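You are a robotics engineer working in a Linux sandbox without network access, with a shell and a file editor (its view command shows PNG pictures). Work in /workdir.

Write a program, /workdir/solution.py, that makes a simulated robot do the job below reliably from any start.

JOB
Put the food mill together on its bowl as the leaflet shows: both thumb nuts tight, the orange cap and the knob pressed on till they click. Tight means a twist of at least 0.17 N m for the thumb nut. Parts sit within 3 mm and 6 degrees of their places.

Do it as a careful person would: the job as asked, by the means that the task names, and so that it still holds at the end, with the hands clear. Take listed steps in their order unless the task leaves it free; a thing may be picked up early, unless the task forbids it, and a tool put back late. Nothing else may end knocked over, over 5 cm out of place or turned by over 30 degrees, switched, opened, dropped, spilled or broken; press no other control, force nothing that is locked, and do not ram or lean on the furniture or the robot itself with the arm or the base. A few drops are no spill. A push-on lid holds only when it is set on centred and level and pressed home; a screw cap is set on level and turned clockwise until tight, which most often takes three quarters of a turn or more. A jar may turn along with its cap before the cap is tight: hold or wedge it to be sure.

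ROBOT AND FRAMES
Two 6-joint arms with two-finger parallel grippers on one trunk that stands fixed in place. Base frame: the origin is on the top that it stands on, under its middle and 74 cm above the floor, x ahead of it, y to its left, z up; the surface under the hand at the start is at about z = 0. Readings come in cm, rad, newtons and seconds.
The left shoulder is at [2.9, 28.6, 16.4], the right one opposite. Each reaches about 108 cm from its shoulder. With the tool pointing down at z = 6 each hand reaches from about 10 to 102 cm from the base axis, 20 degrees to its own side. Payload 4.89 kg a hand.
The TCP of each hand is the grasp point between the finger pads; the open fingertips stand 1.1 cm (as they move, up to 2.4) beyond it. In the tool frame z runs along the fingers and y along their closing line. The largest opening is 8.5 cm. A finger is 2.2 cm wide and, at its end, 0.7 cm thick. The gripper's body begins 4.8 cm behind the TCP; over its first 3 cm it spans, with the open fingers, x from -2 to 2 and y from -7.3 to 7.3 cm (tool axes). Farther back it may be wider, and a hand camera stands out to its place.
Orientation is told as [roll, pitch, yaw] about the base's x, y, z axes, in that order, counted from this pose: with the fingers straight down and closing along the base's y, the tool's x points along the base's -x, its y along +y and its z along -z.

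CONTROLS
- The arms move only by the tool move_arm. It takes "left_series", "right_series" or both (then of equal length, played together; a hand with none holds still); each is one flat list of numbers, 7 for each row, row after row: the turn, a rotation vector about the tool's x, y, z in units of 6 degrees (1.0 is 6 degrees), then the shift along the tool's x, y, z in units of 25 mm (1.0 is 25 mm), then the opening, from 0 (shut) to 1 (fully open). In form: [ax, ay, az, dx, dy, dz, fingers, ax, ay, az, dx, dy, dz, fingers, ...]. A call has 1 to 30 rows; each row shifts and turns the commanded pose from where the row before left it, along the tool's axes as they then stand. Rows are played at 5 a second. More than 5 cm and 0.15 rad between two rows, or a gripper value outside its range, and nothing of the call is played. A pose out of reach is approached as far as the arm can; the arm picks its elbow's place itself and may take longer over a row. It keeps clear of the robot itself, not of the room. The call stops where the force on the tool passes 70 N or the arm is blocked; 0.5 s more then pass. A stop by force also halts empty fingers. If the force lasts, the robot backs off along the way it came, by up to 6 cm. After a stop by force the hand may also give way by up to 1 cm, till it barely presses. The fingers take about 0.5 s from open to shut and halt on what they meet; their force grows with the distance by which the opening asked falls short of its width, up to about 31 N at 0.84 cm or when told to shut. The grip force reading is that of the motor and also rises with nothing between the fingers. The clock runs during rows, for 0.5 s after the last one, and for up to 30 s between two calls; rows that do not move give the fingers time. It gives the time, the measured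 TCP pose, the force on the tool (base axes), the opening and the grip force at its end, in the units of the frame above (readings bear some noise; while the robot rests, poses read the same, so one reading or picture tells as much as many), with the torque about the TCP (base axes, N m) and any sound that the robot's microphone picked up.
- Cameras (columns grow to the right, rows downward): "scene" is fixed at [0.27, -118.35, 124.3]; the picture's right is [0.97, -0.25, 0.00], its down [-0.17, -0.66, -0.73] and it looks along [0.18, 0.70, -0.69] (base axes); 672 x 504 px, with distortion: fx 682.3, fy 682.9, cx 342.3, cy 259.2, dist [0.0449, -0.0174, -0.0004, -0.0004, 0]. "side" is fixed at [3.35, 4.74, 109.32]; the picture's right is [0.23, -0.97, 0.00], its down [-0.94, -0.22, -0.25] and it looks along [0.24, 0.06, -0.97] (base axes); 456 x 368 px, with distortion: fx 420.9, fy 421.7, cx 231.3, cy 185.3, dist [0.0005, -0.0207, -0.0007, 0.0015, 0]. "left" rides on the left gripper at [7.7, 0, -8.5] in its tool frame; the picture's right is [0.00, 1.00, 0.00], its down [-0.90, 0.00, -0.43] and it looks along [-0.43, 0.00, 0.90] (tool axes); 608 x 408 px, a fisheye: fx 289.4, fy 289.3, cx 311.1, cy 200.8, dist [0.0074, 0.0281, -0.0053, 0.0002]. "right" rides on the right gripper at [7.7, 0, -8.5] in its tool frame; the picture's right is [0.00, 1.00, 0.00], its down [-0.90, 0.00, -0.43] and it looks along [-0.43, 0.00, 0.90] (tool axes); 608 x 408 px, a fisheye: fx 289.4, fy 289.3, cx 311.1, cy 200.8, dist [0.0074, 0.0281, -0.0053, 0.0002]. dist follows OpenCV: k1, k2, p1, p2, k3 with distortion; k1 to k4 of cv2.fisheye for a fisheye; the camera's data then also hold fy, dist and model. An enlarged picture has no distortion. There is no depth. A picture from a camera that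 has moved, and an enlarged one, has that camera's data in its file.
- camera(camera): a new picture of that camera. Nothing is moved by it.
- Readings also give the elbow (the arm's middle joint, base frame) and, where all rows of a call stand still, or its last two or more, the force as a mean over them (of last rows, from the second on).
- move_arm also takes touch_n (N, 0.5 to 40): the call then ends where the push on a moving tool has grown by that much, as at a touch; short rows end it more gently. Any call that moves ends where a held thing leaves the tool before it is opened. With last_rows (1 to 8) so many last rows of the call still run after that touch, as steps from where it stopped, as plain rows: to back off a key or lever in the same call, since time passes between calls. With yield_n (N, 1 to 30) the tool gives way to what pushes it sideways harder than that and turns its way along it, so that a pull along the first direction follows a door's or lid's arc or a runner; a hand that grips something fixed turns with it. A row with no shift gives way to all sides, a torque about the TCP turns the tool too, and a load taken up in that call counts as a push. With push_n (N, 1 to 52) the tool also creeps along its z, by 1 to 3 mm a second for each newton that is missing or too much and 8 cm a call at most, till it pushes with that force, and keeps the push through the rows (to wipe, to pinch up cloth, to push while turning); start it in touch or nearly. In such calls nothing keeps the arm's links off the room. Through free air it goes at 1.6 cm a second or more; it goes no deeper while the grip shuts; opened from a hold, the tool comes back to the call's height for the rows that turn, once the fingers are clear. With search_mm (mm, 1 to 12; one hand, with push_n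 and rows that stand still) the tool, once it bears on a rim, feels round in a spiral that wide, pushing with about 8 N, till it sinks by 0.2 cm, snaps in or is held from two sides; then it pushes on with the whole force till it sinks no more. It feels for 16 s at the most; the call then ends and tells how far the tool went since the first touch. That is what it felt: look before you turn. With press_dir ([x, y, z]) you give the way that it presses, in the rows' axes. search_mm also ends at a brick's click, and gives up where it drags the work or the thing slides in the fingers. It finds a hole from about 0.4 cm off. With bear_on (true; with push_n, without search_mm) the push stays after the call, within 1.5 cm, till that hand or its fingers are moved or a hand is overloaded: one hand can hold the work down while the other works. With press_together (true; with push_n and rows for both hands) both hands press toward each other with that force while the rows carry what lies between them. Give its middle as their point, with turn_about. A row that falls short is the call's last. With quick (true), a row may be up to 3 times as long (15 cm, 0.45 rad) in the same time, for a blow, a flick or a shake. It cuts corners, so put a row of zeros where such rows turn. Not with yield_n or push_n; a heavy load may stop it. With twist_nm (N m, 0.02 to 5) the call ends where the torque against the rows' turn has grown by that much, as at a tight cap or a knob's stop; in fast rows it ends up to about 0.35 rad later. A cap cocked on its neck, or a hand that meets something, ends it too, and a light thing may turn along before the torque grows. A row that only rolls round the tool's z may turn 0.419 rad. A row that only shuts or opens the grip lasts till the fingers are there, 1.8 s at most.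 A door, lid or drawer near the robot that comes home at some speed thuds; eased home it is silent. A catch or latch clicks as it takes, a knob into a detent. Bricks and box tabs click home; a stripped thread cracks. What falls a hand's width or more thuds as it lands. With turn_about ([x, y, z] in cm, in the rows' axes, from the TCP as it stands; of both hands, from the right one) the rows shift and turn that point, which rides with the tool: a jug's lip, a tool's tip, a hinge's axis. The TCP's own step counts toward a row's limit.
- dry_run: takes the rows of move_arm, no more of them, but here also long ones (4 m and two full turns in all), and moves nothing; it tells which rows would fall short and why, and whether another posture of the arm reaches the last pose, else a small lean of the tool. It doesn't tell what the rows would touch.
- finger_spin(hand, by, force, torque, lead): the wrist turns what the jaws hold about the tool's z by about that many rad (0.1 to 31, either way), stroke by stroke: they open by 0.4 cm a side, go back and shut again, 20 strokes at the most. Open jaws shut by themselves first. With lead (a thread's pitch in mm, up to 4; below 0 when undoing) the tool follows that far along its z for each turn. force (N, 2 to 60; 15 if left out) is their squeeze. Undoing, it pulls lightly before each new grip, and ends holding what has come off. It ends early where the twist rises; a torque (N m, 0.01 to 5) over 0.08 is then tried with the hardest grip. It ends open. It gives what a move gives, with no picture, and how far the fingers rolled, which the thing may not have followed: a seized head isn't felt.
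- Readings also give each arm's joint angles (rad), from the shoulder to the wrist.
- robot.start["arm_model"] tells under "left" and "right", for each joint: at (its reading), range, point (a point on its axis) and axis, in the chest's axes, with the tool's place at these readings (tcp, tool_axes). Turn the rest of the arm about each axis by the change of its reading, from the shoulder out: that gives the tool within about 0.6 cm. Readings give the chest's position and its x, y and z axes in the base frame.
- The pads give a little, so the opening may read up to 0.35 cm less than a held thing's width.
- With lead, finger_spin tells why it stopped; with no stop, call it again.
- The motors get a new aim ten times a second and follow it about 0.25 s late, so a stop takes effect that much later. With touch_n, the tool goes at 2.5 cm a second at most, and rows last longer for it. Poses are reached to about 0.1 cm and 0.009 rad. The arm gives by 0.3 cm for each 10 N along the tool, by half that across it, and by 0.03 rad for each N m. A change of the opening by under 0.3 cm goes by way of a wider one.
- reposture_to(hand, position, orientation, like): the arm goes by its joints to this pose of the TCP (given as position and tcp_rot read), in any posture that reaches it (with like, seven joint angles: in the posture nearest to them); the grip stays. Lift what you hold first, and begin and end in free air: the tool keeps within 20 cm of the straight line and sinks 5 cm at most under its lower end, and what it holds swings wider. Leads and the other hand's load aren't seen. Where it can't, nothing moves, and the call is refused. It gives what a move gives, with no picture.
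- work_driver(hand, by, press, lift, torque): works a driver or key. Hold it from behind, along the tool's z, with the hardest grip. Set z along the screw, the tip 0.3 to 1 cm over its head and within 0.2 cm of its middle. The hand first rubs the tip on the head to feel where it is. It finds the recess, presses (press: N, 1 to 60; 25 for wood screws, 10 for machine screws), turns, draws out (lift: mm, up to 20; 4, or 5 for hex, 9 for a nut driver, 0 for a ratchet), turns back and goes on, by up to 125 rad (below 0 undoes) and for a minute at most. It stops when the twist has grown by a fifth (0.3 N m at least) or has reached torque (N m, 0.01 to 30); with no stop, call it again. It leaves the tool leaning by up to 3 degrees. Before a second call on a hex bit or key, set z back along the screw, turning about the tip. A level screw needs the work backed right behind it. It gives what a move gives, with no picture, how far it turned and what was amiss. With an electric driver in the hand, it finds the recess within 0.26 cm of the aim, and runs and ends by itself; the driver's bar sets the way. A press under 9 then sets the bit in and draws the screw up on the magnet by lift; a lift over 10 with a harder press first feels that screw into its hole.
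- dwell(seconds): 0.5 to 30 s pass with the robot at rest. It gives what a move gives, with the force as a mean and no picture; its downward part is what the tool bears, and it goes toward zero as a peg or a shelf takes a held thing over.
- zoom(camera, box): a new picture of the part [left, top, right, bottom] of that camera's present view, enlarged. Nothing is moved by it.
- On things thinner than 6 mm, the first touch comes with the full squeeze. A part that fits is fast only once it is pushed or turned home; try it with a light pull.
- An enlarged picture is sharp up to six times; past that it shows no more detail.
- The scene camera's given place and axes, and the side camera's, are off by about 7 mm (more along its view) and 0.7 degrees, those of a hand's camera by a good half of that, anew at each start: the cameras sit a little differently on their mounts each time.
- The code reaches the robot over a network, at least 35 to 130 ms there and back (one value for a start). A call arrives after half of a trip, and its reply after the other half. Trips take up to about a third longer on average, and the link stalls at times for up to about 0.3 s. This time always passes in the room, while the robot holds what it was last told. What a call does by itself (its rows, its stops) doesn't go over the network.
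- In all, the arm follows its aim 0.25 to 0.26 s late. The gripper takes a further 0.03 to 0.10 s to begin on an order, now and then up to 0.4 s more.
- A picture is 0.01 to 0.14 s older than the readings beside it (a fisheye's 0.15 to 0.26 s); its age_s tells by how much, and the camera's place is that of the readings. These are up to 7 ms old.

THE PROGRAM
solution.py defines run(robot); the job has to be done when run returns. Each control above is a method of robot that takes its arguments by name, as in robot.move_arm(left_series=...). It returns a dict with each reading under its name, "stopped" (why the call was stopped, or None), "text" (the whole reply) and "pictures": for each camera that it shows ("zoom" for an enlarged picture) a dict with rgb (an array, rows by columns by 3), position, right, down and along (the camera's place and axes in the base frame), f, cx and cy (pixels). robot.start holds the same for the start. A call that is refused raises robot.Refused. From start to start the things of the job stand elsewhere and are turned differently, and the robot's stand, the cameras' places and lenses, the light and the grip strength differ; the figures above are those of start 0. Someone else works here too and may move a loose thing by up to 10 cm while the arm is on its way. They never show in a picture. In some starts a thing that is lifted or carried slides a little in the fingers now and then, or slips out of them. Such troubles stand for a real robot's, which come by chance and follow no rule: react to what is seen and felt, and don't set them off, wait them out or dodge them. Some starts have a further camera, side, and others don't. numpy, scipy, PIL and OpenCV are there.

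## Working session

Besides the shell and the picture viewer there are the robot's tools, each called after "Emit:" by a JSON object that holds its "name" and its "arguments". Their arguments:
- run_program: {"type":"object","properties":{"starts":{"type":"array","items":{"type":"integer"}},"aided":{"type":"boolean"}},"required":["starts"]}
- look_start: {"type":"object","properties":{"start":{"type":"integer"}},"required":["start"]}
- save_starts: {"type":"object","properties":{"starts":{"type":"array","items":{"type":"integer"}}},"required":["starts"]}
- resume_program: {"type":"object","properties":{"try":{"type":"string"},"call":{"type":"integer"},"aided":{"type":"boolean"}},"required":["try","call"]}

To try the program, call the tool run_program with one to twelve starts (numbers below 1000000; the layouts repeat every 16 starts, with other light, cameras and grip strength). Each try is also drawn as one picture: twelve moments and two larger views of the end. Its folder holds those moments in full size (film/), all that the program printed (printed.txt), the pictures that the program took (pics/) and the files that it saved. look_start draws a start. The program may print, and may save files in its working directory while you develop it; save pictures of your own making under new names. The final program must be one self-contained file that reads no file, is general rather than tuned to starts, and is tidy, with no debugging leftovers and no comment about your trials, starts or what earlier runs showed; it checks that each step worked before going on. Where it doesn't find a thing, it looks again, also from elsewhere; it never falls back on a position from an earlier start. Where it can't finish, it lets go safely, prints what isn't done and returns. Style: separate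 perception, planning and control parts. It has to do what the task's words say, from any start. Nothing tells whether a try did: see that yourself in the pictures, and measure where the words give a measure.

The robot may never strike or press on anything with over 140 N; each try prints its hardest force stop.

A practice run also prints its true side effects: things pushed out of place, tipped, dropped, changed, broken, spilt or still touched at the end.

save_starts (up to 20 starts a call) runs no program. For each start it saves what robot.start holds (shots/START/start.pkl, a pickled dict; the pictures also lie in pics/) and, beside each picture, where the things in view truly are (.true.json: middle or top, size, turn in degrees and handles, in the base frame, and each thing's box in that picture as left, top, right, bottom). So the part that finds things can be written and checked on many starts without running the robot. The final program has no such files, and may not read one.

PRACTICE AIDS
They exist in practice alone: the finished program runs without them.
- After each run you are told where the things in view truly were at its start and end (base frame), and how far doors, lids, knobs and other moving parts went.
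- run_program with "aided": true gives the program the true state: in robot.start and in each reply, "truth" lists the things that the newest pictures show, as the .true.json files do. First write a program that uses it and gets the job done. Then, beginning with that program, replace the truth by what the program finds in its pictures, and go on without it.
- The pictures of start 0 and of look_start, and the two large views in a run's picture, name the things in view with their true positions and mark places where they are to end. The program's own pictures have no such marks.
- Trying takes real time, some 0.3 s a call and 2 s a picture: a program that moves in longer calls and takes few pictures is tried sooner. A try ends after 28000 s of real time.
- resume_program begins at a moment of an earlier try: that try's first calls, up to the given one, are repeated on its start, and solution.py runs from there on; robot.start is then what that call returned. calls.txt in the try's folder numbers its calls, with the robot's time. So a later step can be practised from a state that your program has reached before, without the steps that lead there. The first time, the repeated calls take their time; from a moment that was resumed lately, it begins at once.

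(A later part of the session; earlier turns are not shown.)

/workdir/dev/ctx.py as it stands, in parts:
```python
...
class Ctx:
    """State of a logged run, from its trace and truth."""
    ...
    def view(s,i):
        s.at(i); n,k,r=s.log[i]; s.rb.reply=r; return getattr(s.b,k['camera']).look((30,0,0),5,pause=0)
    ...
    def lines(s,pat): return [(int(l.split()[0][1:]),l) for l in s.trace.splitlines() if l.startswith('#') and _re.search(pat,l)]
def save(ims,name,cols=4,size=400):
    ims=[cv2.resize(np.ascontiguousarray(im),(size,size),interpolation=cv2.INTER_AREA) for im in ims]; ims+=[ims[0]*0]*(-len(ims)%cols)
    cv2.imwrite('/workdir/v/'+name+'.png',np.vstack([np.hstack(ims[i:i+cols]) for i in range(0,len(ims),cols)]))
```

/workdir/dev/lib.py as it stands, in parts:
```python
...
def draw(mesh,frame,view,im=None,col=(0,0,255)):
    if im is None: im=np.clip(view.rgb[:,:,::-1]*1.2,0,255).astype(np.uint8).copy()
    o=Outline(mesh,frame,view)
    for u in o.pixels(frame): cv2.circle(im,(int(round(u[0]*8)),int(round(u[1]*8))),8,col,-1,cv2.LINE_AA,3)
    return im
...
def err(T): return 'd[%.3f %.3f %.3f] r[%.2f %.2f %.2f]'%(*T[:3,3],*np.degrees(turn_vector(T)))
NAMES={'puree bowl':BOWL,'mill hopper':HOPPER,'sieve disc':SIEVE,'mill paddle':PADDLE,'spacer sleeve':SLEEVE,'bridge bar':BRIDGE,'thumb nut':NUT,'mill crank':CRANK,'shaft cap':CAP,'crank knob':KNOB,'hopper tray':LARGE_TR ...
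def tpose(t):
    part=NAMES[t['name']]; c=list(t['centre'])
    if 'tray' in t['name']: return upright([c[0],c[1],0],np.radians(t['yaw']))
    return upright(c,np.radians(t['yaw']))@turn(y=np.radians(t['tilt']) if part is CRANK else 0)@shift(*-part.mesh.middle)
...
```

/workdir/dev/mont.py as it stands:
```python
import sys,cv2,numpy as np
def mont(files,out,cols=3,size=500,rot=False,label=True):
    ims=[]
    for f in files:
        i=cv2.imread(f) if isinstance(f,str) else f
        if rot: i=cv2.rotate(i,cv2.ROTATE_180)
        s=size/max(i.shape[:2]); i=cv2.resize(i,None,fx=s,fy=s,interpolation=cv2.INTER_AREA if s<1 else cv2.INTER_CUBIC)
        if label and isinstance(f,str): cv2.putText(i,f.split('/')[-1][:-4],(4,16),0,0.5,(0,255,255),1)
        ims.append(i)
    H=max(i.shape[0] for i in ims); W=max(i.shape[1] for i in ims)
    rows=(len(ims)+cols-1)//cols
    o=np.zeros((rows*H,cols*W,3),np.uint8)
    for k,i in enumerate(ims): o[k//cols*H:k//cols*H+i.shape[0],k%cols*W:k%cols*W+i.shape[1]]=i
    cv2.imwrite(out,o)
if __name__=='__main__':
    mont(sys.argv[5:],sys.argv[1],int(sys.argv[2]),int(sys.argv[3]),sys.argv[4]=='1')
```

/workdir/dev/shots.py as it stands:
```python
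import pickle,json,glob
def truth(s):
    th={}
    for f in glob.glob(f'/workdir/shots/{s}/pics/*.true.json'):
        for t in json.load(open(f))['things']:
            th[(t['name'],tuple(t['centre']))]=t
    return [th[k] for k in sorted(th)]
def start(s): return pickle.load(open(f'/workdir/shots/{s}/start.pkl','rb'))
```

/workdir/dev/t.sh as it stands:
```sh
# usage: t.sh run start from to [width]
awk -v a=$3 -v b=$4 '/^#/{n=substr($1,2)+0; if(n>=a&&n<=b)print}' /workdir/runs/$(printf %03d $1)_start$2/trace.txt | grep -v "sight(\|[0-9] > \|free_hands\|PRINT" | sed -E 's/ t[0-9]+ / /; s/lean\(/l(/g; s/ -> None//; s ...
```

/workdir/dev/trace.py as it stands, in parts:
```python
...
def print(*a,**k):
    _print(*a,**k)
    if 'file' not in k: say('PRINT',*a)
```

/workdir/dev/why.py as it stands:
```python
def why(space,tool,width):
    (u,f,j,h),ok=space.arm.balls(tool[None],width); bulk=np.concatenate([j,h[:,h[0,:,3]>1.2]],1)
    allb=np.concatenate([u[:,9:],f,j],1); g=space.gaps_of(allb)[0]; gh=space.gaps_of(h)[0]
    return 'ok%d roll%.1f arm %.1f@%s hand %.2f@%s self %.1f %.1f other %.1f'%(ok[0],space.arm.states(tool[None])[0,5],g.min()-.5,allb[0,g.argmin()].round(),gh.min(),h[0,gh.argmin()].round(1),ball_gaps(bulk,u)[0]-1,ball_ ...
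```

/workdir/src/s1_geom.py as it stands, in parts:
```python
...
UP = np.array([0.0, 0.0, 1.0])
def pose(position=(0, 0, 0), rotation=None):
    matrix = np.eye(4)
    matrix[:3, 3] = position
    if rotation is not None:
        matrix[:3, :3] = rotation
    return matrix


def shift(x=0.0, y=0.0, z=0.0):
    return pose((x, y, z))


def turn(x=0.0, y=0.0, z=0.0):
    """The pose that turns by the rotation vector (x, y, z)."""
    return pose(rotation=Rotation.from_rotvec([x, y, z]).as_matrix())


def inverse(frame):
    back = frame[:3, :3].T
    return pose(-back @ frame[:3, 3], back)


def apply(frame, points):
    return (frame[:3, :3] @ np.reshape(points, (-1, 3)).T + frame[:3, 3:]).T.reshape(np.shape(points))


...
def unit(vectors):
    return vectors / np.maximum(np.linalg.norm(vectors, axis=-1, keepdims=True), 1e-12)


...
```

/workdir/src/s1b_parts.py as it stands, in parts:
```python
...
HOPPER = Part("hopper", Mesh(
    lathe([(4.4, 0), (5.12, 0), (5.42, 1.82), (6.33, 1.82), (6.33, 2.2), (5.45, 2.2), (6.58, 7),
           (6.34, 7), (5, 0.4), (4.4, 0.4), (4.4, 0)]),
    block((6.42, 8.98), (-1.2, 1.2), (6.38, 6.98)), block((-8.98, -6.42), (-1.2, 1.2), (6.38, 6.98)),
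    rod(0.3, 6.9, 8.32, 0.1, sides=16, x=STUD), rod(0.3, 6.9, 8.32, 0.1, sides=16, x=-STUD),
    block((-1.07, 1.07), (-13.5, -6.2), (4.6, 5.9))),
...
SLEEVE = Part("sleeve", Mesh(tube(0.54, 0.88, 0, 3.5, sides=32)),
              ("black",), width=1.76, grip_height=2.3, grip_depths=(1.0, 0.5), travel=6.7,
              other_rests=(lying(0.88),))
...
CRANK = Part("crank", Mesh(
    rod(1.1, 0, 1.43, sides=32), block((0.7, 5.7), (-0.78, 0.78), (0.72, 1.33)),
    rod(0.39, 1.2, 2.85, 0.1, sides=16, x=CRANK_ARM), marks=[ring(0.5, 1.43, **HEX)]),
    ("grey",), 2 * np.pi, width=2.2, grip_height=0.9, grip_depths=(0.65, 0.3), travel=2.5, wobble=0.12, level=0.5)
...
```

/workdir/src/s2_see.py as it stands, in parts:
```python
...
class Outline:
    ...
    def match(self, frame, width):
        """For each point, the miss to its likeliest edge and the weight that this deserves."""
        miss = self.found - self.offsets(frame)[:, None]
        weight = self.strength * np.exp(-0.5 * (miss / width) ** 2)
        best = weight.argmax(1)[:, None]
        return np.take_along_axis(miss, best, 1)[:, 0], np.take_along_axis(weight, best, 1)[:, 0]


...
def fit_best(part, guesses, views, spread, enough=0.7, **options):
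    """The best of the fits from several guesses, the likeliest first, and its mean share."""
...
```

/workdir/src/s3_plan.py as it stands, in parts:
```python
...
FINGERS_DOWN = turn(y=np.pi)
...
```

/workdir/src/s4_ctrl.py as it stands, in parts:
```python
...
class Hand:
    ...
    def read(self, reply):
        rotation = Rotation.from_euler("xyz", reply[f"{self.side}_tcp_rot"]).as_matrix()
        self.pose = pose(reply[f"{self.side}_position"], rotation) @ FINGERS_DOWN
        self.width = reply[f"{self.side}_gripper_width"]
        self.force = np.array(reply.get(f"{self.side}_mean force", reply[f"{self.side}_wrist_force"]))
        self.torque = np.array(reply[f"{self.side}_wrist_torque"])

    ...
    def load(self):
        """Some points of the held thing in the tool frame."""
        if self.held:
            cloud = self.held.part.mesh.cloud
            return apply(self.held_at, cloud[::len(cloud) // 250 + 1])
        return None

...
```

```bash
cd /workdir && for s in 19 21 26 28; do echo == $s; grep -E 'spin|twist|HEARD' runs/029_start$s/trace.txt | cut -c1-170 | head -9; done; cat > dev/q.py <<'E'
exec(open('/workdir/dev/lib.py').read())
for s in (19,26,28):
    log=pickle.load(open('/workdir/runs/029_start%d/log.pkl'%s,'rb'))
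    n=0
    for i,(nm,k,r) in enumerate(log):
        if nm=='finger_spin' and n<4:
            n+=1; print(s,i,k['by'],k['torque'],{a:b for a,b in r.items() if a not in('text','truth','pictures') and not any(w in a for w in('elbow','joint','chest','position','tcp','wrist'))})
print(r['text'][:1500])
E
python3 dev/q.py | cut -c1-420
```

```text
== 19
#337 t589 spin(31,0.20) -> False z15.88 19.373
#338 t661 spin(31,0.20) -> True z15.70 16.65
#342 t668 twist(0.25) -> -0.24 dz stopped in row 6 (right hand): the torque grew by the amount asked; the commanded pose is now the measured one
#343 t678 spin(31,0.20) -> True z15.72 0.017
#347 t683 twist(0.25) -> 0.08 dz stopped in row 3 (right hand): the torque grew by the amount asked; the commanded pose is now the measured one
#348 t694 spin(31,0.20) -> True z15.75 0.017
#352 t698 twist(0.25) -> -0.15 dz stopped in row 3 (right hand): the torque grew by the amount asked; the commanded pose is now the measured one
#353 t709 spin(31,0.20) -> True z15.79 0.0
#357 t714 twist(0.25) -> 0.14 dz stopped in row 3 (right hand): the torque grew by the amount asked; the commanded pose is now the measured one
== 21
#344 t617 spin(31,0.20) -> False z15.66 19.548
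#345 t690 spin(31,0.20) -> True z15.57 16.319
#349 t694 twist(0.25) -> 0.01 dz stopped in row 3 (right hand): the torque grew by the amount asked; the commanded pose is now the measured one
#350 t705 spin(31,0.20) -> True z15.56 0.017
#354 t710 twist(0.25) -> -0.15 dz stopped in row 3 (right hand): the torque grew by the amount asked; the commanded pose is now the measured one
#355 t720 spin(31,0.20) -> True z15.56 0.017
#359 t726 twist(0.25) -> -0.06 dz stopped in row 3 (right hand): the torque grew by the amount asked; the commanded pose is now the measured one
#360 t736 spin(31,0.20) -> True z15.55 0.0
#364 t741 twist(0.25) -> -0.05 dz stopped in row 4 (right hand): the torque grew by the amount asked; the commanded pose is now the measured one
== 26
#404 t680 spin(31,0.20) -> False z15.63 19.548
#405 t754 spin(31,0.20) -> True z15.29 16.197
#409 t758 twist(0.25) -> -0.12 dz stopped in row 3 (right hand): the torque grew by the amount asked; the commanded pose is now the measured one
#410 t769 spin(31,0.20) -> True z15.26 0.035
#414 t775 twist(0.25) -> -0.12 dz stopped in row 7 (right hand): the torque grew by the amount asked; the commanded pose is now the measured one
#415 t786 spin(31,0.20) -> True z15.24 0.017
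#419 t791 twist(0.25) -> -0.05 dz stopped in row 3 (right hand): the torque grew by the amount asked; the commanded pose is now the measured one
#420 t802 spin(31,0.20) -> True z15.23 0.0
#424 t806 twist(0.25) -> -0.10 dz stopped in row 3 (right hand): the torque grew by the amount asked; the commanded pose is now the measured one
== 28
#470 t798 spin(31,0.20) -> False z15.71 19.548
#471 t870 spin(31,0.20) -> True z15.55 16.65
#475 t875 twist(0.25) -> -0.13 dz stopped in row 3 (right hand): the torque grew by the amount asked; the commanded pose is now the measured one
#476 t885 spin(31,0.20) -> True z15.56 0.017
#480 t890 twist(0.25) -> -0.00 dz stopped in row 4 (right hand): the torque grew by the amount asked; the commanded pose is now the measured one
#481 t901 spin(31,0.20) -> True z15.60 0.017
#485 t906 twist(0.25) -> -0.13 dz stopped in row 3 (right hand): the torque grew by the amount asked; the commanded pose is now the measured one
#486 t916 spin(31,0.20) -> True z15.62 0.0
#490 t921 twist(0.25) -> -0.12 dz stopped in row 3 (right hand): the torque grew by the amount asked; the commanded pose is now the measured one
19 337 31 0.2 {'stopped': None, 'time': 589.0, 'left_mean force': [-0.49, -0.18, 0.5], 'left_gripper_width': 2.19, 'left_finger_force': 42.8, 'right_mean force': [0.02, -0.2, -0.27], 'right_gripper_width': 3.54, 'right_finger_force': 0.2, 'fingers rolled': 19.373, 'strokes': 7}
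19 338 31 0.2 {'stopped': 'the twist at the wrist rose to the torque asked for', 'time': 661.2, 'left_mean force': [-0.13, 0.56, 0.15], 'left_gripper_width': 2.19, 'left_finger_force': 42.8, 'right_mean force': [-0.1, 0.05, 0.25], 'right_gripper_width': 3.54, 'right_finger_force': 0.0, 'fingers rolled': 16.65, 'strokes': 8}
19 343 31 0.2 {'stopped': 'the twist at the wrist rose to the torque asked for', 'time': 678.0, 'left_mean force': [0.06, 0.84, 0.34], 'left_gripper_width': 2.19, 'left_finger_force': 42.8, 'right_mean force': [0.0, -0.26, 0.04], 'right_gripper_width': 3.51, 'right_finger_force': 0.0, 'fingers rolled': 0.017, 'strokes': 2}
19 348 31 0.2 {'stopped': 'the twist at the wrist rose to the torque asked for', 'time': 693.7, 'left_mean force': [0.37, 0.92, 0.26], 'left_gripper_width': 2.19, 'left_finger_force': 42.4, 'right_mean force': [0.17, -0.37, 0.01], 'right_gripper_width': 3.52, 'right_finger_force': 0.0, 'fingers rolled': 0.017, 'strokes': 2}
26 404 31 0.2 {'stopped': None, 'time': 680.4, 'left_mean force': [0.04, 0.18, 0.17], 'left_gripper_width': 2.22, 'left_finger_force': 21.2, 'right_mean force': [0.09, 0.0, -0.03], 'right_gripper_width': 3.61, 'right_finger_force': 0.0, 'fingers rolled': 19.548, 'strokes': 7}
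26 405 31 0.2 {'stopped': 'the twist at the wrist rose to the torque asked for', 'time': 753.6, 'left_mean force': [-0.08, 0.09, 0.25], 'left_gripper_width': 2.22, 'left_finger_force': 20.9, 'right_mean force': [-0.15, -0.03, 0.11], 'right_gripper_width': 3.55, 'right_finger_force': 0.0, 'fingers rolled': 16.197, 'strokes': 8}
26 410 31 0.2 {'stopped': 'the twist at the wrist rose to the torque asked for', 'time': 769.1, 'left_mean force': [-0.11, 0.45, -0.01], 'left_gripper_width': 2.22, 'left_finger_force': 20.5, 'right_mean force': [-0.08, -0.36, 0.06], 'right_gripper_width': 3.5, 'right_finger_force': 0.1, 'fingers rolled': 0.035, 'strokes': 2}
26 415 31 0.2 {'stopped': 'the twist at the wrist rose to the torque asked for', 'time': 786.4, 'left_mean force': [0.34, 0.15, 0.09], 'left_gripper_width': 2.22, 'left_finger_force': 21.0, 'right_mean force': [-0.02, -0.17, 0.07], 'right_gripper_width': 3.55, 'right_finger_force': 0.0, 'fingers rolled': 0.017, 'strokes': 2}
28 470 31 0.2 {'stopped': None, 'time': 797.9, 'left_mean force': [-0.14, 0.05, 0.5], 'left_gripper_width': 2.18, 'left_finger_force': 22.1, 'right_mean force': [0.03, -0.07, -0.12], 'right_gripper_width': 3.59, 'right_finger_force': 0.0, 'fingers rolled': 19.548, 'strokes': 7}
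28 471 31 0.2 {'stopped': 'the twist at the wrist rose to the torque asked for', 'time': 869.7, 'left_mean force': [-0.49, -0.18, 0.62], 'left_gripper_width': 2.18, 'left_finger_force': 23.2, 'right_mean force': [0.3, 0.22, 0.15], 'right_gripper_width': 3.59, 'right_finger_force': 0.0, 'fingers rolled': 16.65, 'strokes': 8}
28 476 31 0.2 {'stopped': 'the twist at the wrist rose to the torque asked for', 'time': 885.2, 'left_mean force': [-0.27, -0.39, 0.49], 'left_gripper_width': 2.18, 'left_finger_force': 22.7, 'right_mean force': [0.03, -0.05, 0.07], 'right_gripper_width': 3.55, 'right_finger_force': 0.1, 'fingers rolled': 0.017, 'strokes': 2}
28 481 31 0.2 {'stopped': 'the twist at the wrist rose to the torque asked for', 'time': 901.1, 'left_mean force': [0.0, -0.25, 0.52], 'left_gripper_width': 2.18, 'left_finger_force': 22.9, 'right_mean force': [-0.13, -0.17, 0.14], 'right_gripper_width': 3.57, 'right_finger_force': 0.1, 'fingers rolled': 0.017, 'strokes': 2}
time: 1558.8
left_position: [27.12, 36.84, 29.95]
left_tcp_rot: [-0.002, 0.002, 0.0]
left_wrist_force: [-0.1, 0.2, -0.7]
left_wrist_torque: [0.0, -0.01, -0.02]
left_gripper_width: 4.97
left_finger_force: 0.1
left_joint angles: [-0.426, -0.819, 0.0, 2.164, 1.342, 1.569, -0.426]
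left_elbow: [-21.92, 28.54, 45.39]
right_position: [27.04, -37.0, 29.95]
right_tcp_rot: [0.002, -0.002, 0.002]
right_wrist_force: [-0.8, -0.2, -0.1]
right_wrist_torque: [-0.03, -0.02, 0.0]
right_gripper_width: 4.75
right_finger_force: 0.1
right_joint angles: [-0.438, -0.826, 0.0, 2.166, 1.342, 1.569, -0.44]
right_elbow: [-21.79, -28.14, 45.17]
right joints allow a turn about the tool's z of: [3.491, -2.618]
chest position: [0.01, 0.02, 16.4]
chest axes: [[1.0, 0.0, 0.0], [0.0, 1.0, 0.0], [0.0, 0.0, 1.0]]
```

```bash
cd /workdir && for s in 18 19 20 21 22 23 24 25 26 27 28 29; do grep -E ' pick\(|watch_load|insert\(' runs/029_start$s/trace.txt | grep -v '> pick' | grep held | sed -E 's/\(([a-z]+),.*\) -> None//; s/ t[0-9]+//; s/held \[[^]]*\]//; s/ yaw [-0-9.]+//' | awk -v s=$s '{print s,$0}' ; done | awk '{ if (match($0,/err\[[^]]*\]/)) {split(substr($0,RSTART+4,RLENGTH-5),e," "); m=sqrt(e[1]^2+e[2]^2+e[3]^2); t=$NF; if (m>0.22|| (t>2.5 && t!=7)) print}}' | cut -c1-150 | head -60
```

```text
18 #69 pick w0.53  lean(-0.3 0.2) err[0.18 0.10 0.11] dyaw -0.7 tilt 1.0
18 #72 watch_load(left) -> None w0.53  lean(0.1 -0.4) err[-0.15 0.07 0.15] dyaw -0.9 tilt 1.0
19 #208 watch_load(right) -> None w1.76  lean(-2.3 -2.3) err[-0.15 -0.21 0.29] dyaw -0.0 tilt 0.0
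19 #216 insert w1.76  lean(0.2 -0.1) err[-0.16 -0.13 0.29] dyaw -0.0 tilt 3.0
22 #471 watch_load(right) -> None w1.75  lean(-8.0 -4.0) err[-0.60 -0.42 0.74] dyaw -0.0 tilt 0.0
24 #72 watch_load(left) -> None w0.37  lean(-1.0 1.3) err[-0.02 0.27 0.11] dyaw -4.3 tilt 2.0
24 #79 insert w0.37  lean(-0.3 -0.2) err[0.02 0.25 0.13] dyaw -5.2 tilt 1.0
24 #545 pick w2.45  lean(-0.2 -0.3) err[-0.03 0.03 0.19] dyaw 0.4 tilt 165.0
24 #554 watch_load(right) -> None w2.45  lean(-0.0 0.2) err[-0.06 0.06 0.23] dyaw 0.2 tilt 165.0
25 #69 pick w0.45  lean(-0.6 -0.6) err[-0.50 0.25 0.26] dyaw -3.7 tilt 3.0
25 #73 watch_load(left) -> None w0.33  lean(0.4 -2.7) err[-0.29 -0.58 -0.12] dyaw -5.8 tilt 3.0
25 #96 insert w0.33  lean(-0.1 -0.1) err[-0.25 -0.56 -0.02] dyaw -5.2 tilt 1.0
26 #219 pick w2.06  lean(0.2 0.1) err[-0.34 0.11 3.04] dyaw 3.3 tilt 0.0
26 #403 insert w2.35  lean(-1.6 3.8) err[0.09 -0.10 -0.22] dyaw 3.6 tilt 0.0
26 #496 pick w2.73  lean(0.1 -0.0) err[0.21 0.07 -0.03] dyaw 7.6 tilt 0.0
27 #69 pick w0.46  lean(0.2 0.2) err[0.02 0.20 0.10] dyaw -0.4 tilt 1.0
27 #82 insert w0.39  lean(-0.2 -0.2) err[-0.21 0.25 0.12] dyaw 4.0 tilt 1.0
27 #596 watch_load(right) -> None w1.81  lean(4.6 6.4) err[0.23 0.30 -0.35] dyaw -0.0 tilt 0.0
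27 #620 insert w1.74  lean(0.1 0.4) err[0.25 0.30 -0.34] dyaw 0.0 tilt 7.0
28 #171 watch_load(left) -> None w0.96  lean(-1.6 0.4) err[-0.08 -0.02 -0.52] dyaw 1.0 tilt 2.0
28 #179 insert w0.96  lean(0.2 0.2) err[-0.13 -0.01 -0.53] dyaw 1.3 tilt 4.0
28 #208 watch_load(right) -> None w1.79  lean(-6.5 -3.9) err[-0.38 -0.33 0.62] dyaw -0.0 tilt 1.0
29 #176 watch_load(right) -> None w1.77  lean(3.4 5.4) err[0.19 0.21 -0.20] dyaw -0.0 tilt 0.0
29 #196 insert w1.77  lean(0.1 0.2) err[0.21 0.20 -0.13] dyaw -0.0 tilt 6.0
```

```bash
cd /workdir && cat > dev/q.py <<'E'
exec(open('/workdir/dev/lib.py').read())
import re
for d in ['026_start0','028_start17']+['029_start%d'%s for s in range(18,30)]:
    log=pickle.load(open('/workdir/runs/%s/log.pkl'%d,'rb')); tr=open('/workdir/runs/%s/trace.txt'%d).read().splitlines()
    picks=[(int(l.split()[0][1:]),*re.search(r'pick\((\w+),([\w ]+),',l).groups()) for l in tr if re.match(r'#\d+ t\d+ pick\(',l)]
    for i,side,name in picks:
        part=[p for p in NAMES.values() if p.name==name][0]; out=[]; first=None; tool=None
        for j in range(i-2,len(log)):
            n,k,r=log[j]
            if 'time' in r:
                tool=pose(r[side+'_position'],Rotation.from_euler('xyz',r[side+'_tcp_rot']).as_matrix())@FINGERS_DOWN; w=r[side+'_gripper_width']; F=r[side+'_finger_force']
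                if j>i and (w>part.width+0.8 or n=='finger_spin' or 'touch_n' in k and side+'_series' in k): break
            ts=[t for t in r.get('truth') or [] if NAMES.get(t['name']) is part]
            if ts and tool is not None:
                t=min(ts,key=lambda t:np.linalg.norm(t['centre']-tool[:3,3])); c=apply(inverse(tool),np.array(t['centre'],float))
                if first is None: first=c; w0=w
                out.append((j,c-first,t['tilt'],w))
        if out:
            m=max(out,key=lambda o:np.linalg.norm(o[1]))
            if np.linalg.norm(m[1])>0.1: print(d[-2:],i,name,'F%.0f'%F,'w0 %.2f'%w0,' | '.join('%d %s t%d w%.2f'%(o[0],o[1].round(2),o[2],o[3]) for o in out[1:] if np.linalg.norm(o[1])>.1)[:210])
    print(d,len(picks),'picks')
E
python3 dev/q.py
```

```text
Traceback (most recent call last):
  File "/workdir/dev/q.py", line 4, in <module>
    log=pickle.load(open('/workdir/runs/%s/log.pkl'%d,'rb')); tr=open('/workdir/runs/%s/trace.txt'%d).read().splitlines()
                    ~~~~^^^^^^^^^^^^^^^^^^^^^^^^^^^^^^^^^^^
FileNotFoundError: [Errno 2] No such file or directory: '/workdir/runs/026_start0/log.pkl'
```

```bash
cd /workdir && sed -i "s/\['026_start0','028_start17'\]+//" dev/q.py && python3 dev/q.py
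```

```text
18 69 hopper F28 w0 0.53 69 [ 0.12 -0.    0.15] t1 w0.53 | 70 [ 0.05 -0.02  0.17] t1 w0.53 | 71 [ 0.07 -0.02  0.19] t1 w0.53 | 72 [ 0.07 -0.02  0.19] t1 w0.53 | 73 [ 0.07 -0.02  0.19] t1 w0.53 | 74 [ 0.07 -0.02  0.19] t1 w0.53 | 75 [ 0
029_start18 2 picks
19 70 hopper F40 w0 0.44 71 [-0.08  0.03  0.1 ] t1 w0.44 | 72 [-0.09  0.03  0.1 ] t1 w0.44 | 73 [-0.09  0.03  0.1 ] t1 w0.44 | 74 [-0.09  0.03  0.1 ] t1 w0.44 | 75 [-0.09  0.03  0.1 ] t1 w0.44 | 76 [-0.09  0.04  0.11] t1 w0.44 | 77 [-0
19 103 sieve disc F43 w0 1.22 109 [-0.1   0.02  0.07] t0 w1.22 | 112 [-0.04  0.05  0.08] t0 w1.22
19 138 paddle F43 w0 0.99 138 [0.04 0.09 0.05] t0 w0.99 | 139 [-0.    0.1  -0.03] t0 w0.99
19 205 sleeve F43 w0 1.76 205 [-0.03 -0.04  0.11] t0 w1.76 | 213 [-0.06  0.01  0.08] t3 w1.76 | 215 [-0.04 -0.04  0.08] t3 w1.76
19 241 bridge bar F43 w0 2.43 254 [-0.02  0.08 -0.06] t0 w2.43
19 318 thumb nut F42 w0 2.35 318 [ 0.07 -0.01 -0.08] t1 w2.35 | 331 [ 0.09 -0.05 -0.01] t1 w2.35 | 332 [ 0.07 -0.05 -0.08] t1 w2.35 | 333 [ 0.05 -0.09 -0.09] t1 w2.35
029_start19 7 picks
20 142 paddle F35 w0 0.95 151 [0.04 0.1  0.03] t0 w0.95 | 152 [ 0.02  0.11 -0.  ] t0 w0.95
20 179 sleeve F35 w0 1.71 180 [ 0.05 -0.1   0.08] t0 w1.71 | 181 [ 0.01 -0.1   0.01] t0 w1.71 | 182 [ 0.01 -0.1   0.01] t0 w1.71
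029_start20 5 picks
21 70 hopper F39 w0 0.53 71 [ 0.   -0.04  0.13] t1 w0.53 | 72 [-0.01 -0.04  0.12] t1 w0.53 | 73 [-0.01 -0.04  0.12] t1 w0.53 | 74 [-0.01 -0.04  0.12] t1 w0.53 | 75 [-0.01 -0.04  0.12] t1 w0.53 | 78 [0.03 0.02 0.14] t1 w0.53
21 208 bridge bar F41 w0 2.40 216 [ 0.08 -0.01  0.07] t0 w2.40 | 217 [ 0.08 -0.01  0.07] t0 w2.40 | 218 [ 0.08 -0.01  0.07] t0 w2.40 | 219 [ 0.08 -0.01  0.07] t0 w2.40 | 220 [ 0.08 -0.01  0.07] t0 w2.40 | 222 [ 0.08 -0.05  0.09] t0 w2.40
21 902 thumb nut F41 w0 2.39 914 [-0.09 -0.02 -0.05] t2 w2.39 | 915 [-0.07 -0.05 -0.06] t2 w2.39
029_start21 7 picks
22 102 hopper F17 w0 0.50 103 [-0.23 -0.02  0.94] t7 w0.45 | 104 [-0.23 -0.02  0.95] t7 w0.45 | 105 [-0.23 -0.02  0.95] t7 w0.45 | 106 [-0.23 -0.02  0.95] t7 w0.45 | 107 [-0.23 -0.02  0.95] t7 w0.45 | 108 [-0.16 -0.01  0.95] t1 w0.45 | 
22 135 sieve disc F20 w0 1.16 137 [-0.02  0.02  0.1 ] t0 w1.16 | 138 [-0.02  0.02  0.1 ] t0 w1.16 | 139 [-0.02  0.02  0.1 ] t0 w1.16 | 140 [-0.02  0.02  0.1 ] t0 w1.16 | 143 [0.01 0.03 0.12] t0 w1.16
22 494 sleeve F20 w0 1.77 494 [-0.  -0.   0.1] t0 w1.77
029_start22 13 picks
23 69 hopper F42 w0 0.51 70 [-0.03 -0.02  0.1 ] t1 w0.51 | 71 [-0.02 -0.02  0.12] t1 w0.51 | 72 [-0.02 -0.02  0.12] t1 w0.51 | 73 [-0.02 -0.02  0.12] t1 w0.51 | 74 [-0.02 -0.02  0.12] t1 w0.51 | 75 [-0.06 -0.01  0.17] t1 w0.51 | 76 [-0
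23 102 sieve disc F43 w0 1.20 108 [-0.02 -0.01  0.1 ] t0 w1.20
029_start23 2 picks
24 69 hopper F29 w0 0.42 69 [ 0.01 -0.01  0.11] t1 w0.42 | 70 [-0.13 -0.2   0.23] t2 w0.37 | 71 [-0.14 -0.21  0.23] t2 w0.37 | 72 [-0.14 -0.21  0.23] t2 w0.37 | 73 [-0.14 -0.21  0.23] t2 w0.37 | 74 [-0.14 -0.21  0.23] t2 w0.37 | 75 [-0
24 102 sieve disc F33 w0 1.20 108 [-0.02 -0.07  0.08] t1 w1.20 | 109 [-0.05 -0.07  0.07] t1 w1.20
24 137 paddle F33 w0 0.97 144 [ 0.07 -0.04 -0.07] t1 w0.97 | 145 [ 0.09 -0.04 -0.08] t1 w0.97
24 545 bridge bar F33 w0 2.45 552 [ 0.08 -0.07  0.02] t165 w2.45 | 553 [ 0.08 -0.06  0.03] t165 w2.45 | 554 [ 0.08 -0.06  0.03] t165 w2.45 | 555 [ 0.08 -0.06  0.03] t165 w2.45 | 556 [ 0.08 -0.06  0.03] t165 w2.45 | 557 [ 0.08 -0.06  0.03] t
029_start24 6 picks
25 69 hopper F28 w0 0.37 69 [-0.2  -0.21  0.33] t3 w0.45 | 70 [0.22 0.08 0.23] t15 w0.33 | 71 [0.17 0.09 0.24] t3 w0.33 | 72 [0.17 0.09 0.23] t3 w0.33 | 73 [0.17 0.09 0.23] t3 w0.33 | 74 [0.17 0.09 0.23] t3 w0.33 | 75 [0.17 0.09 0.23] 
029_start25 1 picks
26 69 hopper F19 w0 0.51 70 [ 0.06 -0.    0.12] t1 w0.51 | 71 [ 0.06 -0.    0.13] t1 w0.51 | 72 [ 0.06 -0.    0.13] t1 w0.51 | 73 [ 0.06 -0.    0.13] t1 w0.51 | 74 [ 0.06 -0.    0.13] t1 w0.51 | 75 [ 0.03 -0.04  0.09] t1 w0.51 | 76 [ 0
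26 114 sieve disc F21 w0 1.21 120 [-0.05  0.06  0.07] t0 w1.21
26 183 sleeve F21 w0 1.81 190 [-0.03 -0.02  0.1 ] t0 w1.81
26 219 bridge bar F0 w0 2.40 219 [ 0.09 -0.34  3.08] t0 w2.06 | 220 [ 0.09 -0.33  3.06] t0 w0.00 | 221 [ 0.38 -0.57 13.85] t0 w0.00 | 222 [-8.21 18.88 26.75] t0 w0.00 | 223 [-8.25 18.86 26.75] t0 w0.00 | 224 [-8.25 18.86 26.75] t0 w0.00 | 
26 260 bridge bar F21 w0 2.42 267 [-0.04 -0.    0.22] t0 w2.42 | 268 [-0.03 -0.01  0.23] t0 w2.42 | 269 [-0.03 -0.01  0.23] t0 w2.42 | 270 [-0.04 -0.    0.23] t0 w2.42 | 271 [-0.04 -0.    0.23] t0 w2.42 | 272 [-0.04 -0.    0.23] t0 w2.42 | 
26 336 thumb nut F21 w0 2.33 336 [ 0.01 -0.08  0.08] t2 w2.33
26 496 thumb nut F21 w0 2.67 503 [ 0.08 -0.18 -0.03] t1 w2.32 | 504 [ 0.06 -0.16 -0.02] t1 w2.32 | 505 [ 0.06 -0.16 -0.02] t1 w2.32 | 506 [ 0.06 -0.16 -0.02] t1 w2.32 | 507 [ 0.06 -0.16 -0.02] t1 w2.32 | 508 [ 0.11 -0.14  0.01] t2 w2.32 | 
029_start26 9 picks
27 69 hopper F30 w0 0.46 69 [-0.03 -0.14  0.12] t1 w0.46 | 70 [-0.01 -0.1   0.11] t1 w0.46 | 71 [-0.01 -0.11  0.12] t1 w0.46 | 72 [-0.01 -0.11  0.12] t1 w0.46 | 73 [-0.01 -0.11  0.12] t1 w0.46 | 74 [-0.01 -0.11  0.12] t1 w0.46 | 75 [-0
27 105 sieve disc F0 w0 1.23 106 [ 2.38 -9.77 12.65] t0 w0.02 | 107 [ -2.44 -14.66  26.26] t0 w0.02
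27 558 paddle F34 w0 1.02 565 [ 0.03 -0.09  0.03] t0 w1.02
27 593 sleeve F34 w0 1.81 593 [ 0.01 -0.11  0.04] t0 w1.81
029_start27 6 picks
28 70 hopper F20 w0 0.47 70 [-0.04  0.03  0.16] t1 w0.47 | 71 [-0.03  0.07  0.17] t1 w0.47 | 72 [-0.03  0.08  0.13] t1 w0.47 | 73 [-0.03  0.08  0.13] t1 w0.47 | 74 [-0.03  0.08  0.13] t1 w0.47 | 75 [-0.03  0.08  0.13] t1 w0.47 | 76 [0.
28 133 sieve disc F23 w0 1.17 133 [ 0.05 -0.02  0.12] t0 w1.17 | 134 [ 0.05 -0.01  0.09] t0 w1.17 | 135 [ 0.05 -0.01  0.1 ] t0 w1.17 | 136 [ 0.05 -0.01  0.1 ] t0 w1.17 | 137 [ 0.05 -0.01  0.1 ] t0 w1.17 | 138 [ 0.05 -0.01  0.1 ] t0 w1.17
28 167 paddle F23 w0 1.01 168 [-0.09 -0.09  0.24] t2 w0.96 | 169 [-0.13 -0.1   0.34] t2 w0.96 | 170 [-0.15 -0.12  0.34] t2 w0.96 | 171 [-0.15 -0.12  0.34] t2 w0.96 | 172 [-0.15 -0.12  0.34] t2 w0.96 | 173 [-0.15 -0.12  0.34] t2 w0.96 | 
28 205 sleeve F23 w0 1.79 206 [0.1  0.01 0.06] t1 w1.79 | 207 [0.11 0.01 0.08] t1 w1.79 | 208 [0.11 0.01 0.08] t1 w1.79 | 209 [0.11 0.01 0.08] t1 w1.79 | 210 [0.11 0.01 0.08] t1 w1.79 | 211 [0.11 0.01 0.08] t1 w1.79 | 213 [ 0.09 -0.01  
28 293 sleeve F22 w0 1.77 294 [-0.04  0.07  0.08] t1 w1.77 | 303 [0.05 0.07 0.1 ] t1 w1.77
029_start28 8 picks
29 70 hopper F31 w0 0.48 70 [-0.07 -0.13  0.13] t1 w0.48 | 71 [-0.01 -0.15  0.23] t1 w0.48 | 72 [-0.02 -0.15  0.24] t1 w0.48 | 73 [-0.02 -0.15  0.24] t1 w0.48 | 74 [-0.02 -0.15  0.24] t1 w0.48 | 75 [-0.02 -0.15  0.24] t1 w0.48 | 76 [-0
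29 103 sieve disc F34 w0 1.21 104 [0.03 0.1  0.05] t0 w1.21
29 138 paddle F34 w0 1.00 139 [ 0.01 -0.1   0.07] t0 w1.00 | 140 [ 0.02 -0.06  0.09] t0 w1.00 | 141 [ 0.02 -0.06  0.09] t0 w1.00 | 142 [ 0.02 -0.06  0.09] t0 w1.00 | 143 [ 0.02 -0.06  0.09] t0 w1.00 | 144 [ 0.02 -0.06  0.09] t0 w1.00 | 
029_start29 6 picks
```

```bash
cd /workdir && cat > dev/q.py <<'E'
exec(open('/workdir/dev/lib.py').read())
import re
for d in ['029_start%d'%s for s in range(18,30)]:
    log=pickle.load(open('/workdir/runs/%s/log.pkl'%d,'rb')); out=[]; last=None
    for j,(n,k,r) in enumerate(log):
        T={t['name']:t for t in r.get('truth') or []}
        if 'puree bowl' in T and 'mill hopper' in T and abs(T['mill hopper']['centre'][2]-9.4)<.1:
            o=np.subtract(T['mill hopper']['centre'],T['puree bowl']['centre'])
            h=tpose(T['mill hopper']); o=h[:2,3]-T['puree bowl']['centre'][:2]
            if last is None or np.linalg.norm(o-last)>.06: out.append('%d:%.2f'%(j,np.linalg.norm(o))); last=o
    print(d[-2:],' '.join(out)[:200])
print(T.get('mill hopper'),T.get('puree bowl'),HOPPER.mesh.middle)
E
python3 dev/q.py; ls runs/026_start0 runs/029_start19; cat runs/026_start0/*.txt | grep -v '^#' | tail -5 | cut -c1-300
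```

```text
18 82:0.15 114:0.06
19 80:0.19 247:0.10 324:0.08 334:0.19 335:0.23 337:0.08 338:0.15 386:0.13 387:0.15 391:0.19 433:0.10 435:0.19 438:0.10 441:0.24 482:0.14 490:0.20 589:0.30 598:0.20 599:0.22 601:0.20 620:0.25 646:0.15 650
20 83:0.08
21 79:0.05 148:0.10 215:0.05 332:0.10 359:0.14 395:0.05 400:0.10 403:0.20 918:0.10 925:0.15 985:0.21 990:0.25 991:0.21 992:0.25
22 112:0.13 556:0.04 559:0.13 561:0.04 592:0.13 597:0.19 600:0.10 601:0.19 602:0.19
23 79:0.21 111:0.16
24 79:0.22 213:0.14 214:0.09 215:0.14 244:0.09 245:0.14 275:0.10 276:0.09 278:0.14 619:0.10 620:0.14
25 96:0.17 97:0.22
26 91:0.25 92:0.16 266:0.14 291:0.24 298:0.14 391:0.24 404:0.14 450:0.20 460:0.13 465:0.09 468:0.01 502:0.10 503:0.13 509:0.10 512:0.19 513:0.15 515:0.10 526:0.15 528:0.10 529:0.15 531:0.25 533:0.15 534:
27 82:0.19 616:0.19 620:0.26
28 80:0.05 179:0.11 237:0.15 245:0.05 249:0.11 253:0.15 254:0.16 264:0.17 269:0.17 392:0.08 395:0.17 398:0.08 399:0.08 400:0.17 467:0.22 468:0.08 469:0.13 470:0.08 515:0.06 516:0.08 521:0.13 524:0.08 525
29 80:0.15 81:0.08 112:0.04 148:0.13 228:0.18
{'name': 'mill hopper', 'centre': [16.0, 9.3, 9.4], 'size': [18.0, 20.2, 8.3], 'yaw': -109.0, 'tilt': 0, 'foot_top_z': [5.2, 13.5]} {'name': 'puree bowl', 'centre': [19.4, 8.3, 3.5], 'size': [12.1, 12.1, 7.0], 'yaw': 68.0, 'tilt': 0, 'foot_top_z': [0.0, 7.0]} [ 0.   -3.46  4.16]
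runs/026_start0:
calls.txt
film.png
printed.txt
solution.py
trace.txt

runs/029_start19:
calls.txt
film
film.png
log.pkl
pics
printed.txt
solution.py
trace.txt
    crank [41.29 4.14 0.37] lean(-3.7 -7.2) yaw -58.7 err[-0.31 0.20 0.41] dyaw 0.3 tilt 7.0 sc0.71
    orange cap [30.81 -34.02 -0.09] lean(-0.1 0.4) yaw 0.0 err[0.21 0.18 -0.09] dyaw -0.0 tilt 0.0 sc0.81
    knob [26.91 -2.09 0.10] lean(-1.1 -0.7) yaw -0.0 err[-0.03 0.09 0.05] dyaw -0.0 tilt 0.0 sc0.86
    large tray [39.56 33.63 0.20] lean(-1.0 -0.3) yaw 90.0 err[-0.05 -0.07 0.20] dyaw -0.0 tilt 0.0 sc0.61
    small tray [37.90 -17.74 0.03] lean(-0.4 -0.2) yaw -89.4 err[-0.11 0.25 -0.02] dyaw 0.6 tilt 0.0 sc0.62
```

```bash
cd /workdir && cat > dev/held.py <<'E'
exec(open('/workdir/dev/ctx.py').read())
def parse(l):
    x,y,z,a,b,w=map(float,_re.search(r'held \[(\S+) (\S+) (\S+)\] lean\((\S+) (\S+)\) yaw (\S+)',l).groups())
    return shift(x,y,z)@turn(x=-np.radians(b),y=np.radians(a))@turn(z=np.radians(w))
def cases(starts=range(18,30),run=29):
    for s in starts:
        c=Ctx(run,s); watch=c.lines(r' watch_load\(')
        picks=c.lines(r't\d+ pick\(')
        for n,(i,l) in enumerate(picks):
            side,name=_re.search(r'pick\((\w+),([\w ]+),',l).groups(); h=getattr(c.b,side); thing=[t for t in c.b.things if t.part.name==name][0]
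            js=[j for j,_ in watch if i<j<(picks[n+1][0] if n+1<len(picks) else 9999)]
            if not js or 'held' not in l: continue
            c.at(i); at=inverse(h.pose)@parse(l); vs=[]; tr=[]
            for j in (max(z for z in c.zooms if z<i),js[0]):
                v=c.view(j); vs.append(v); ts=[t for t in c.log[j][2]['truth'] if NAMES.get(t['name']) is thing.part]
                tr.append(apply(inverse(h.pose),np.array(min(ts,key=lambda t:np.linalg.norm(t['centre']-h.pose[:3,3]))['centre'],float)) if ts else np.full(3,np.nan))
            yield s,i,thing.part,at,vs,tr
if __name__=='__main__':
  ims=[]
  for s,i,part,at,vs,tr in cases():
    out=[]
    for v,t in zip(vs,tr):
        if part is HOPPER: spread=(.3,.3,.4,.04,.06,.06)
        else: spread=(.04,.04,.25,.01,.06 if part is CRANK else .015,.015 if part.period else 1e-4)
        y=v.tool[:3,1]; down=unit(-UP+y*y[2]); basis=pose(apply(v.tool,(0,0,1.5)),np.column_stack([np.cross(y,down),y,down]))
        f,sh=fit_best(part,[shift(*d*down)@v.tool@at for d in (0,.4,.8,1.2)],[v],spread,.6,basis=basis)
        e=apply(inverse(v.tool)@f,part.mesh.middle)-t; out.append((e,sh,inverse(v.tool)@f))
        if part is SLEEVE and len(ims)<8: ims.append(draw(part.mesh,f,v))
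    print(s,i,part.name[:6],'abs %s %.2f'%(out[0][0].round(2),out[0][1]),'%s %.2f'%(out[1][0].round(2),out[1][1]),'true slide',(tr[1]-tr[0]).round(2),'diff err %.2f'%np.linalg.norm(out[1][0]-out[0][0]))
  save(ims,'held')
E
OMP_NUM_THREADS=1 python3 dev/held.py | sed 's/  */ /g' | sort -k3,3 -s
```

```text
19 241 bridge abs [-0.01 0. -0.05] 0.93 [ 0.05 -0.04 0. ] 0.87 true slide [-0.05 0.04 -0.02] diff err 0.09
21 208 bridge abs [ 0.01 -0.01 -0.04] 0.91 [-0.01 0. -0.04] 0.87 true slide [ 0.08 -0.01 0.07] diff err 0.02
22 529 bridge abs [-0.03 -0.03 -0.05] 0.88 [-0.03 0. -0.08] 0.88 true slide [ 0.01 -0.03 0.05] diff err 0.04
24 207 bridge abs [ 0.02 -0.04 -0.02] 0.93 [ 0.01 -0.02 -0.06] 0.89 true slide [ 0.02 -0.02 0.02] diff err 0.04
24 545 bridge abs [0.04 0.01 0.08] 0.85 [-0.04 0.05 0.05] 0.81 true slide [ 0.08 -0.06 0.03] diff err 0.10
26 260 bridge abs [-0.07 -0.03 -0.01] 0.92 [-0.03 -0.03 -0.02] 0.91 true slide [-0.03 -0.01 0.23] diff err 0.04
27 645 bridge abs [ 0.01 -0.06 -0.02] 0.89 [ 0.03 0.03 -0.01] 0.88 true slide [-0.01 -0.08 0.01] diff err 0.09
28 359 bridge abs [-0.02 0.03 -0.05] 0.89 [-0.05 -0.02 0.03] 0.86 true slide [ 0.04 0.04 -0.08] diff err 0.10
29 221 bridge abs [-0.03 0.01 -0.06] 0.91 [-0.06 -0.02 -0.06] 0.90 true slide [0.05 0.03 0.02] diff err 0.04
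18 69 hopper abs [ 0.07 -0.06 -0.07] 0.76 [-0.04 0.06 -0.03] 0.82 true slide [ 0.07 -0.02 0.19] diff err 0.16
19 70 hopper abs [-0.02 0.07 0.02] 0.72 [ 0.05 0.01 -0.04] 0.80 true slide [-0.09 0.03 0.1 ] diff err 0.11
20 69 hopper abs [0.01 0.07 0.01] 0.72 [ 0.01 0.03 -0.03] 0.68 true slide [-0.02 0.03 0.09] diff err 0.06
21 70 hopper abs [ 0.06 0.03 -0.01] 0.76 [ 0.03 0.01 -0.09] 0.81 true slide [-0.01 -0.04 0.12] diff err 0.08
22 102 hopper abs [0.09 0.06 0.04] 0.74 [ 0.15 0.13 -0.07] 0.66 true slide [-0.23 -0.02 0.95] diff err 0.14
23 69 hopper abs [ 0.01 -0.03 -0.07] 0.72 [ 0.01 -0.02 -0.09] 0.70 true slide [-0.02 -0.02 0.12] diff err 0.03
24 69 hopper abs [ 0.09 -0. 0.04] 0.73 [ 0.22 0.08 -0.17] 0.62 true slide [-0.14 -0.21 0.23] diff err 0.26
25 69 hopper abs [-0.26 -0.26 -0.1 ] 0.74 [-0.54 -0.25 -0.08] 0.46 true slide [0.17 0.09 0.23] diff err 0.28
26 69 hopper abs [ 0.06 -0.02 0.04] 0.74 [-0.02 -0.03 -0.08] 0.79 true slide [ 0.06 -0. 0.13] diff err 0.14
27 69 hopper abs [-0.04 -0.1 -0.08] 0.74 [-0.03 -0.05 -0.08] 0.73 true slide [-0.01 -0.11 0.12] diff err 0.05
28 70 hopper abs [0.12 0.05 0.07] 0.74 [ 0.08 -0.15 -0.09] 0.71 true slide [-0.03 0.08 0.13] diff err 0.26
29 70 hopper abs [-0.04 -0.11 -0.1 ] 0.76 [ 0.03 0.04 -0.11] 0.78 true slide [-0.02 -0.15 0.24] diff err 0.16
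19 138 paddle abs [-0.02 0.03 -0.05] 0.96 [-0.03 0.04 -0.06] 0.97 true slide [ 0.01 0.01 -0. ] diff err 0.03
20 142 paddle abs [ 0.01 0.05 -0.07] 0.95 [ 0.04 0.03 -0.1 ] 0.92 true slide [-0.01 0.02 0.02] diff err 0.05
21 137 paddle abs [ 0.08 -0.01 -0.1 ] 0.86 [ 0.05 0.04 -0.11] 0.86 true slide [ 0.02 -0.06 0.02] diff err 0.05
22 170 paddle abs [ 0.02 -0. -0.06] 0.89 [-0.02 -0.06 -0.08] 0.86 true slide [0.04 0.04 0.06] diff err 0.07
24 137 paddle abs [ 0.06 -0.02 -0.09] 0.83 [0.03 0.03 0.04] 0.84 true slide [ 0. -0.03 -0.08] diff err 0.14
26 148 paddle abs [ 0.03 -0.04 -0.06] 0.90 [ 0.03 0. -0.09] 0.88 true slide [-0.01 -0.05 0.05] diff err 0.06
27 558 paddle abs [ 0.07 -0.06 -0.07] 0.91 [-0. 0.04 -0.03] 0.91 true slide [ 0.03 -0.09 0.02] diff err 0.13
28 167 paddle abs [ 0.04 -0.05 0.08] 0.30 [ 0.1 0.05 -0.01] 0.83 true slide [-0.15 -0.12 0.34] diff err 0.15
29 138 paddle abs [ 0.07 -0.06 -0.07] 0.88 [ 0.04 0. -0.09] 0.89 true slide [ 0.02 -0.06 0.09] diff err 0.08
18 105 sieve abs [ 0.01 -0.01 -0. ] 0.83 [ 0.07 -0.02 -0.04] 0.85 true slide [-0.05 0. 0.04] diff err 0.07
19 103 sieve abs [-0.05 0.01 -0.01] 0.84 [ 0. 0.03 -0.09] 0.85 true slide [-0.03 -0.02 0.09] diff err 0.10
20 106 sieve abs [ 0.02 -0.01 -0.03] 0.83 [ 0.07 0. -0.11] 0.82 true slide [-0.04 -0.01 0.08] diff err 0.10
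21 102 sieve abs [ 0.02 -0.01 -0. ] 0.82 [ 0.05 0.02 -0.02] 0.82 true slide [-0.02 -0.03 0.01] diff err 0.05
22 135 sieve abs [ 0.03 0.02 -0.01] 0.87 [ 0.06 -0. -0.11] 0.86 true slide [-0.02 0.02 0.1 ] diff err 0.10
23 102 sieve abs [-0.01 0. -0. ] 0.84 [-0.03 0.02 -0. ] 0.83 true slide [ 0.03 -0.02 0.01] diff err 0.02
24 102 sieve abs [-0.02 -0.02 -0.01] 0.85 [-0.01 0. -0.06] 0.85 true slide [-0.01 -0.02 0.05] diff err 0.06
26 114 sieve abs [-0. 0.04 -0. ] 0.84 [ 0. 0.03 -0.04] 0.84 true slide [0. 0.02 0.03] diff err 0.04
27 144 sieve abs [ 0.02 -0.04 -0.02] 0.86 [ 0.06 0.01 -0.03] 0.84 true slide [-0.03 -0.05 0.02] diff err 0.07
28 133 sieve abs [ 0.05 -0.02 0.01] 0.85 [ 0.01 -0.02 -0.08] 0.85 true slide [ 0.05 -0.01 0.1 ] diff err 0.10
29 103 sieve abs [ 0.02 0.04 -0.01] 0.85 [ 0.03 -0.05 -0.05] 0.85 true slide [0. 0.09 0.04] diff err 0.09
19 205 sleeve abs [ 0.07 0.01 -0.08] 0.85 [ 0.11 -0.02 -0.12] 0.87 true slide [-0.05 0.03 0.07] diff err 0.06
20 179 sleeve abs [ 0.04 -0.05 -0.06] 0.68 [ 0.01 0.05 -0.05] 0.78 true slide [ 0.01 -0.1 0.01] diff err 0.11
21 173 sleeve abs [ 0.09 -0. -0.07] 0.82 [ 0.12 -0.01 -0.14] 0.83 true slide [-0.03 0.01 0.07] diff err 0.07
22 468 sleeve abs [ 0.05 0.01 -0.11] 0.84 [ 0.08 -0.02 -0.14] 0.91 true slide [-0.03 0.03 0.04] diff err 0.05
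22 494 sleeve abs [ 0.03 0.02 -0.1 ] 0.87 [ 0.04 -0.06 -0.15] 0.91 true slide [-0. 0.08 0.03] diff err 0.09
24 172 sleeve abs [ 0.08 -0.02 -0.04] 0.91 [ 0.04 0.02 -0.05] 0.77 true slide [ 0.03 -0.03 0.02] diff err 0.05
26 183 sleeve abs [ 0.03 0.03 -0.04] 0.93 [ 0.02 0.04 -0.09] 0.94 true slide [ 0.02 -0.02 0.04] diff err 0.05
27 593 sleeve abs [ 0.1 -0.06 -0.02] 0.87 [ 0.05 0.01 -0.05] 0.90 true slide [ 0.04 -0.07 0.04] diff err 0.09
28 205 sleeve abs [ 0.14 0. -0.08] 0.82 [ 0.02 -0.01 -0.16] 0.88 true slide [0.11 0.01 0.08] diff err 0.14
28 293 sleeve abs [ 0.11 0.05 -0.08] 0.91 [ 0.07 0.01 -0.16] 0.90 true slide [0.04 0.04 0.08] diff err 0.09
29 173 sleeve abs [ 0.07 -0.03 -0.08] 0.85 [-0.03 -0.04 -0.05] 0.70 true slide [0.04 0.02 0.03] diff err 0.10
19 318 thumb abs [ 0.05 -0.06 -0.05] 0.75 [-0.08 -0.06 -0.01] 0.77 true slide [ 0.08 -0. 0.03] diff err 0.14
19 583 thumb abs [ 0.01 0.02 -0.01] 0.77 [-0.1 0.02 0.03] 0.79 true slide [0.07 0. 0.01] diff err 0.12
21 326 thumb abs [-0.01 -0. 0.05] 0.81 [-0.03 -0.07 0.05] 0.78 true slide [0. 0.06 0.03] diff err 0.07
21 902 thumb abs [-0.05 -0. -0.02] 0.78 [-0.07 -0.01 0.14] 0.78 true slide [-0.04 0.01 -0.06] diff err 0.15
26 385 thumb abs [-0. -0. 0.06] 0.80 [-0.06 0. 0.1 ] 0.79 true slide [ 0. -0.01 0.03] diff err 0.07
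26 496 thumb abs [-0.09 -0.04 0.02] 0.79 [-0.14 -0.02 0.23] 0.60 true slide [ 0.06 -0.16 -0.02] diff err 0.22
28 451 thumb abs [-0.04 0.02 0.03] 0.81 [-0.08 -0.02 0.1 ] 0.76 true slide [ 0.03 0.04 -0.05] diff err 0.09
```

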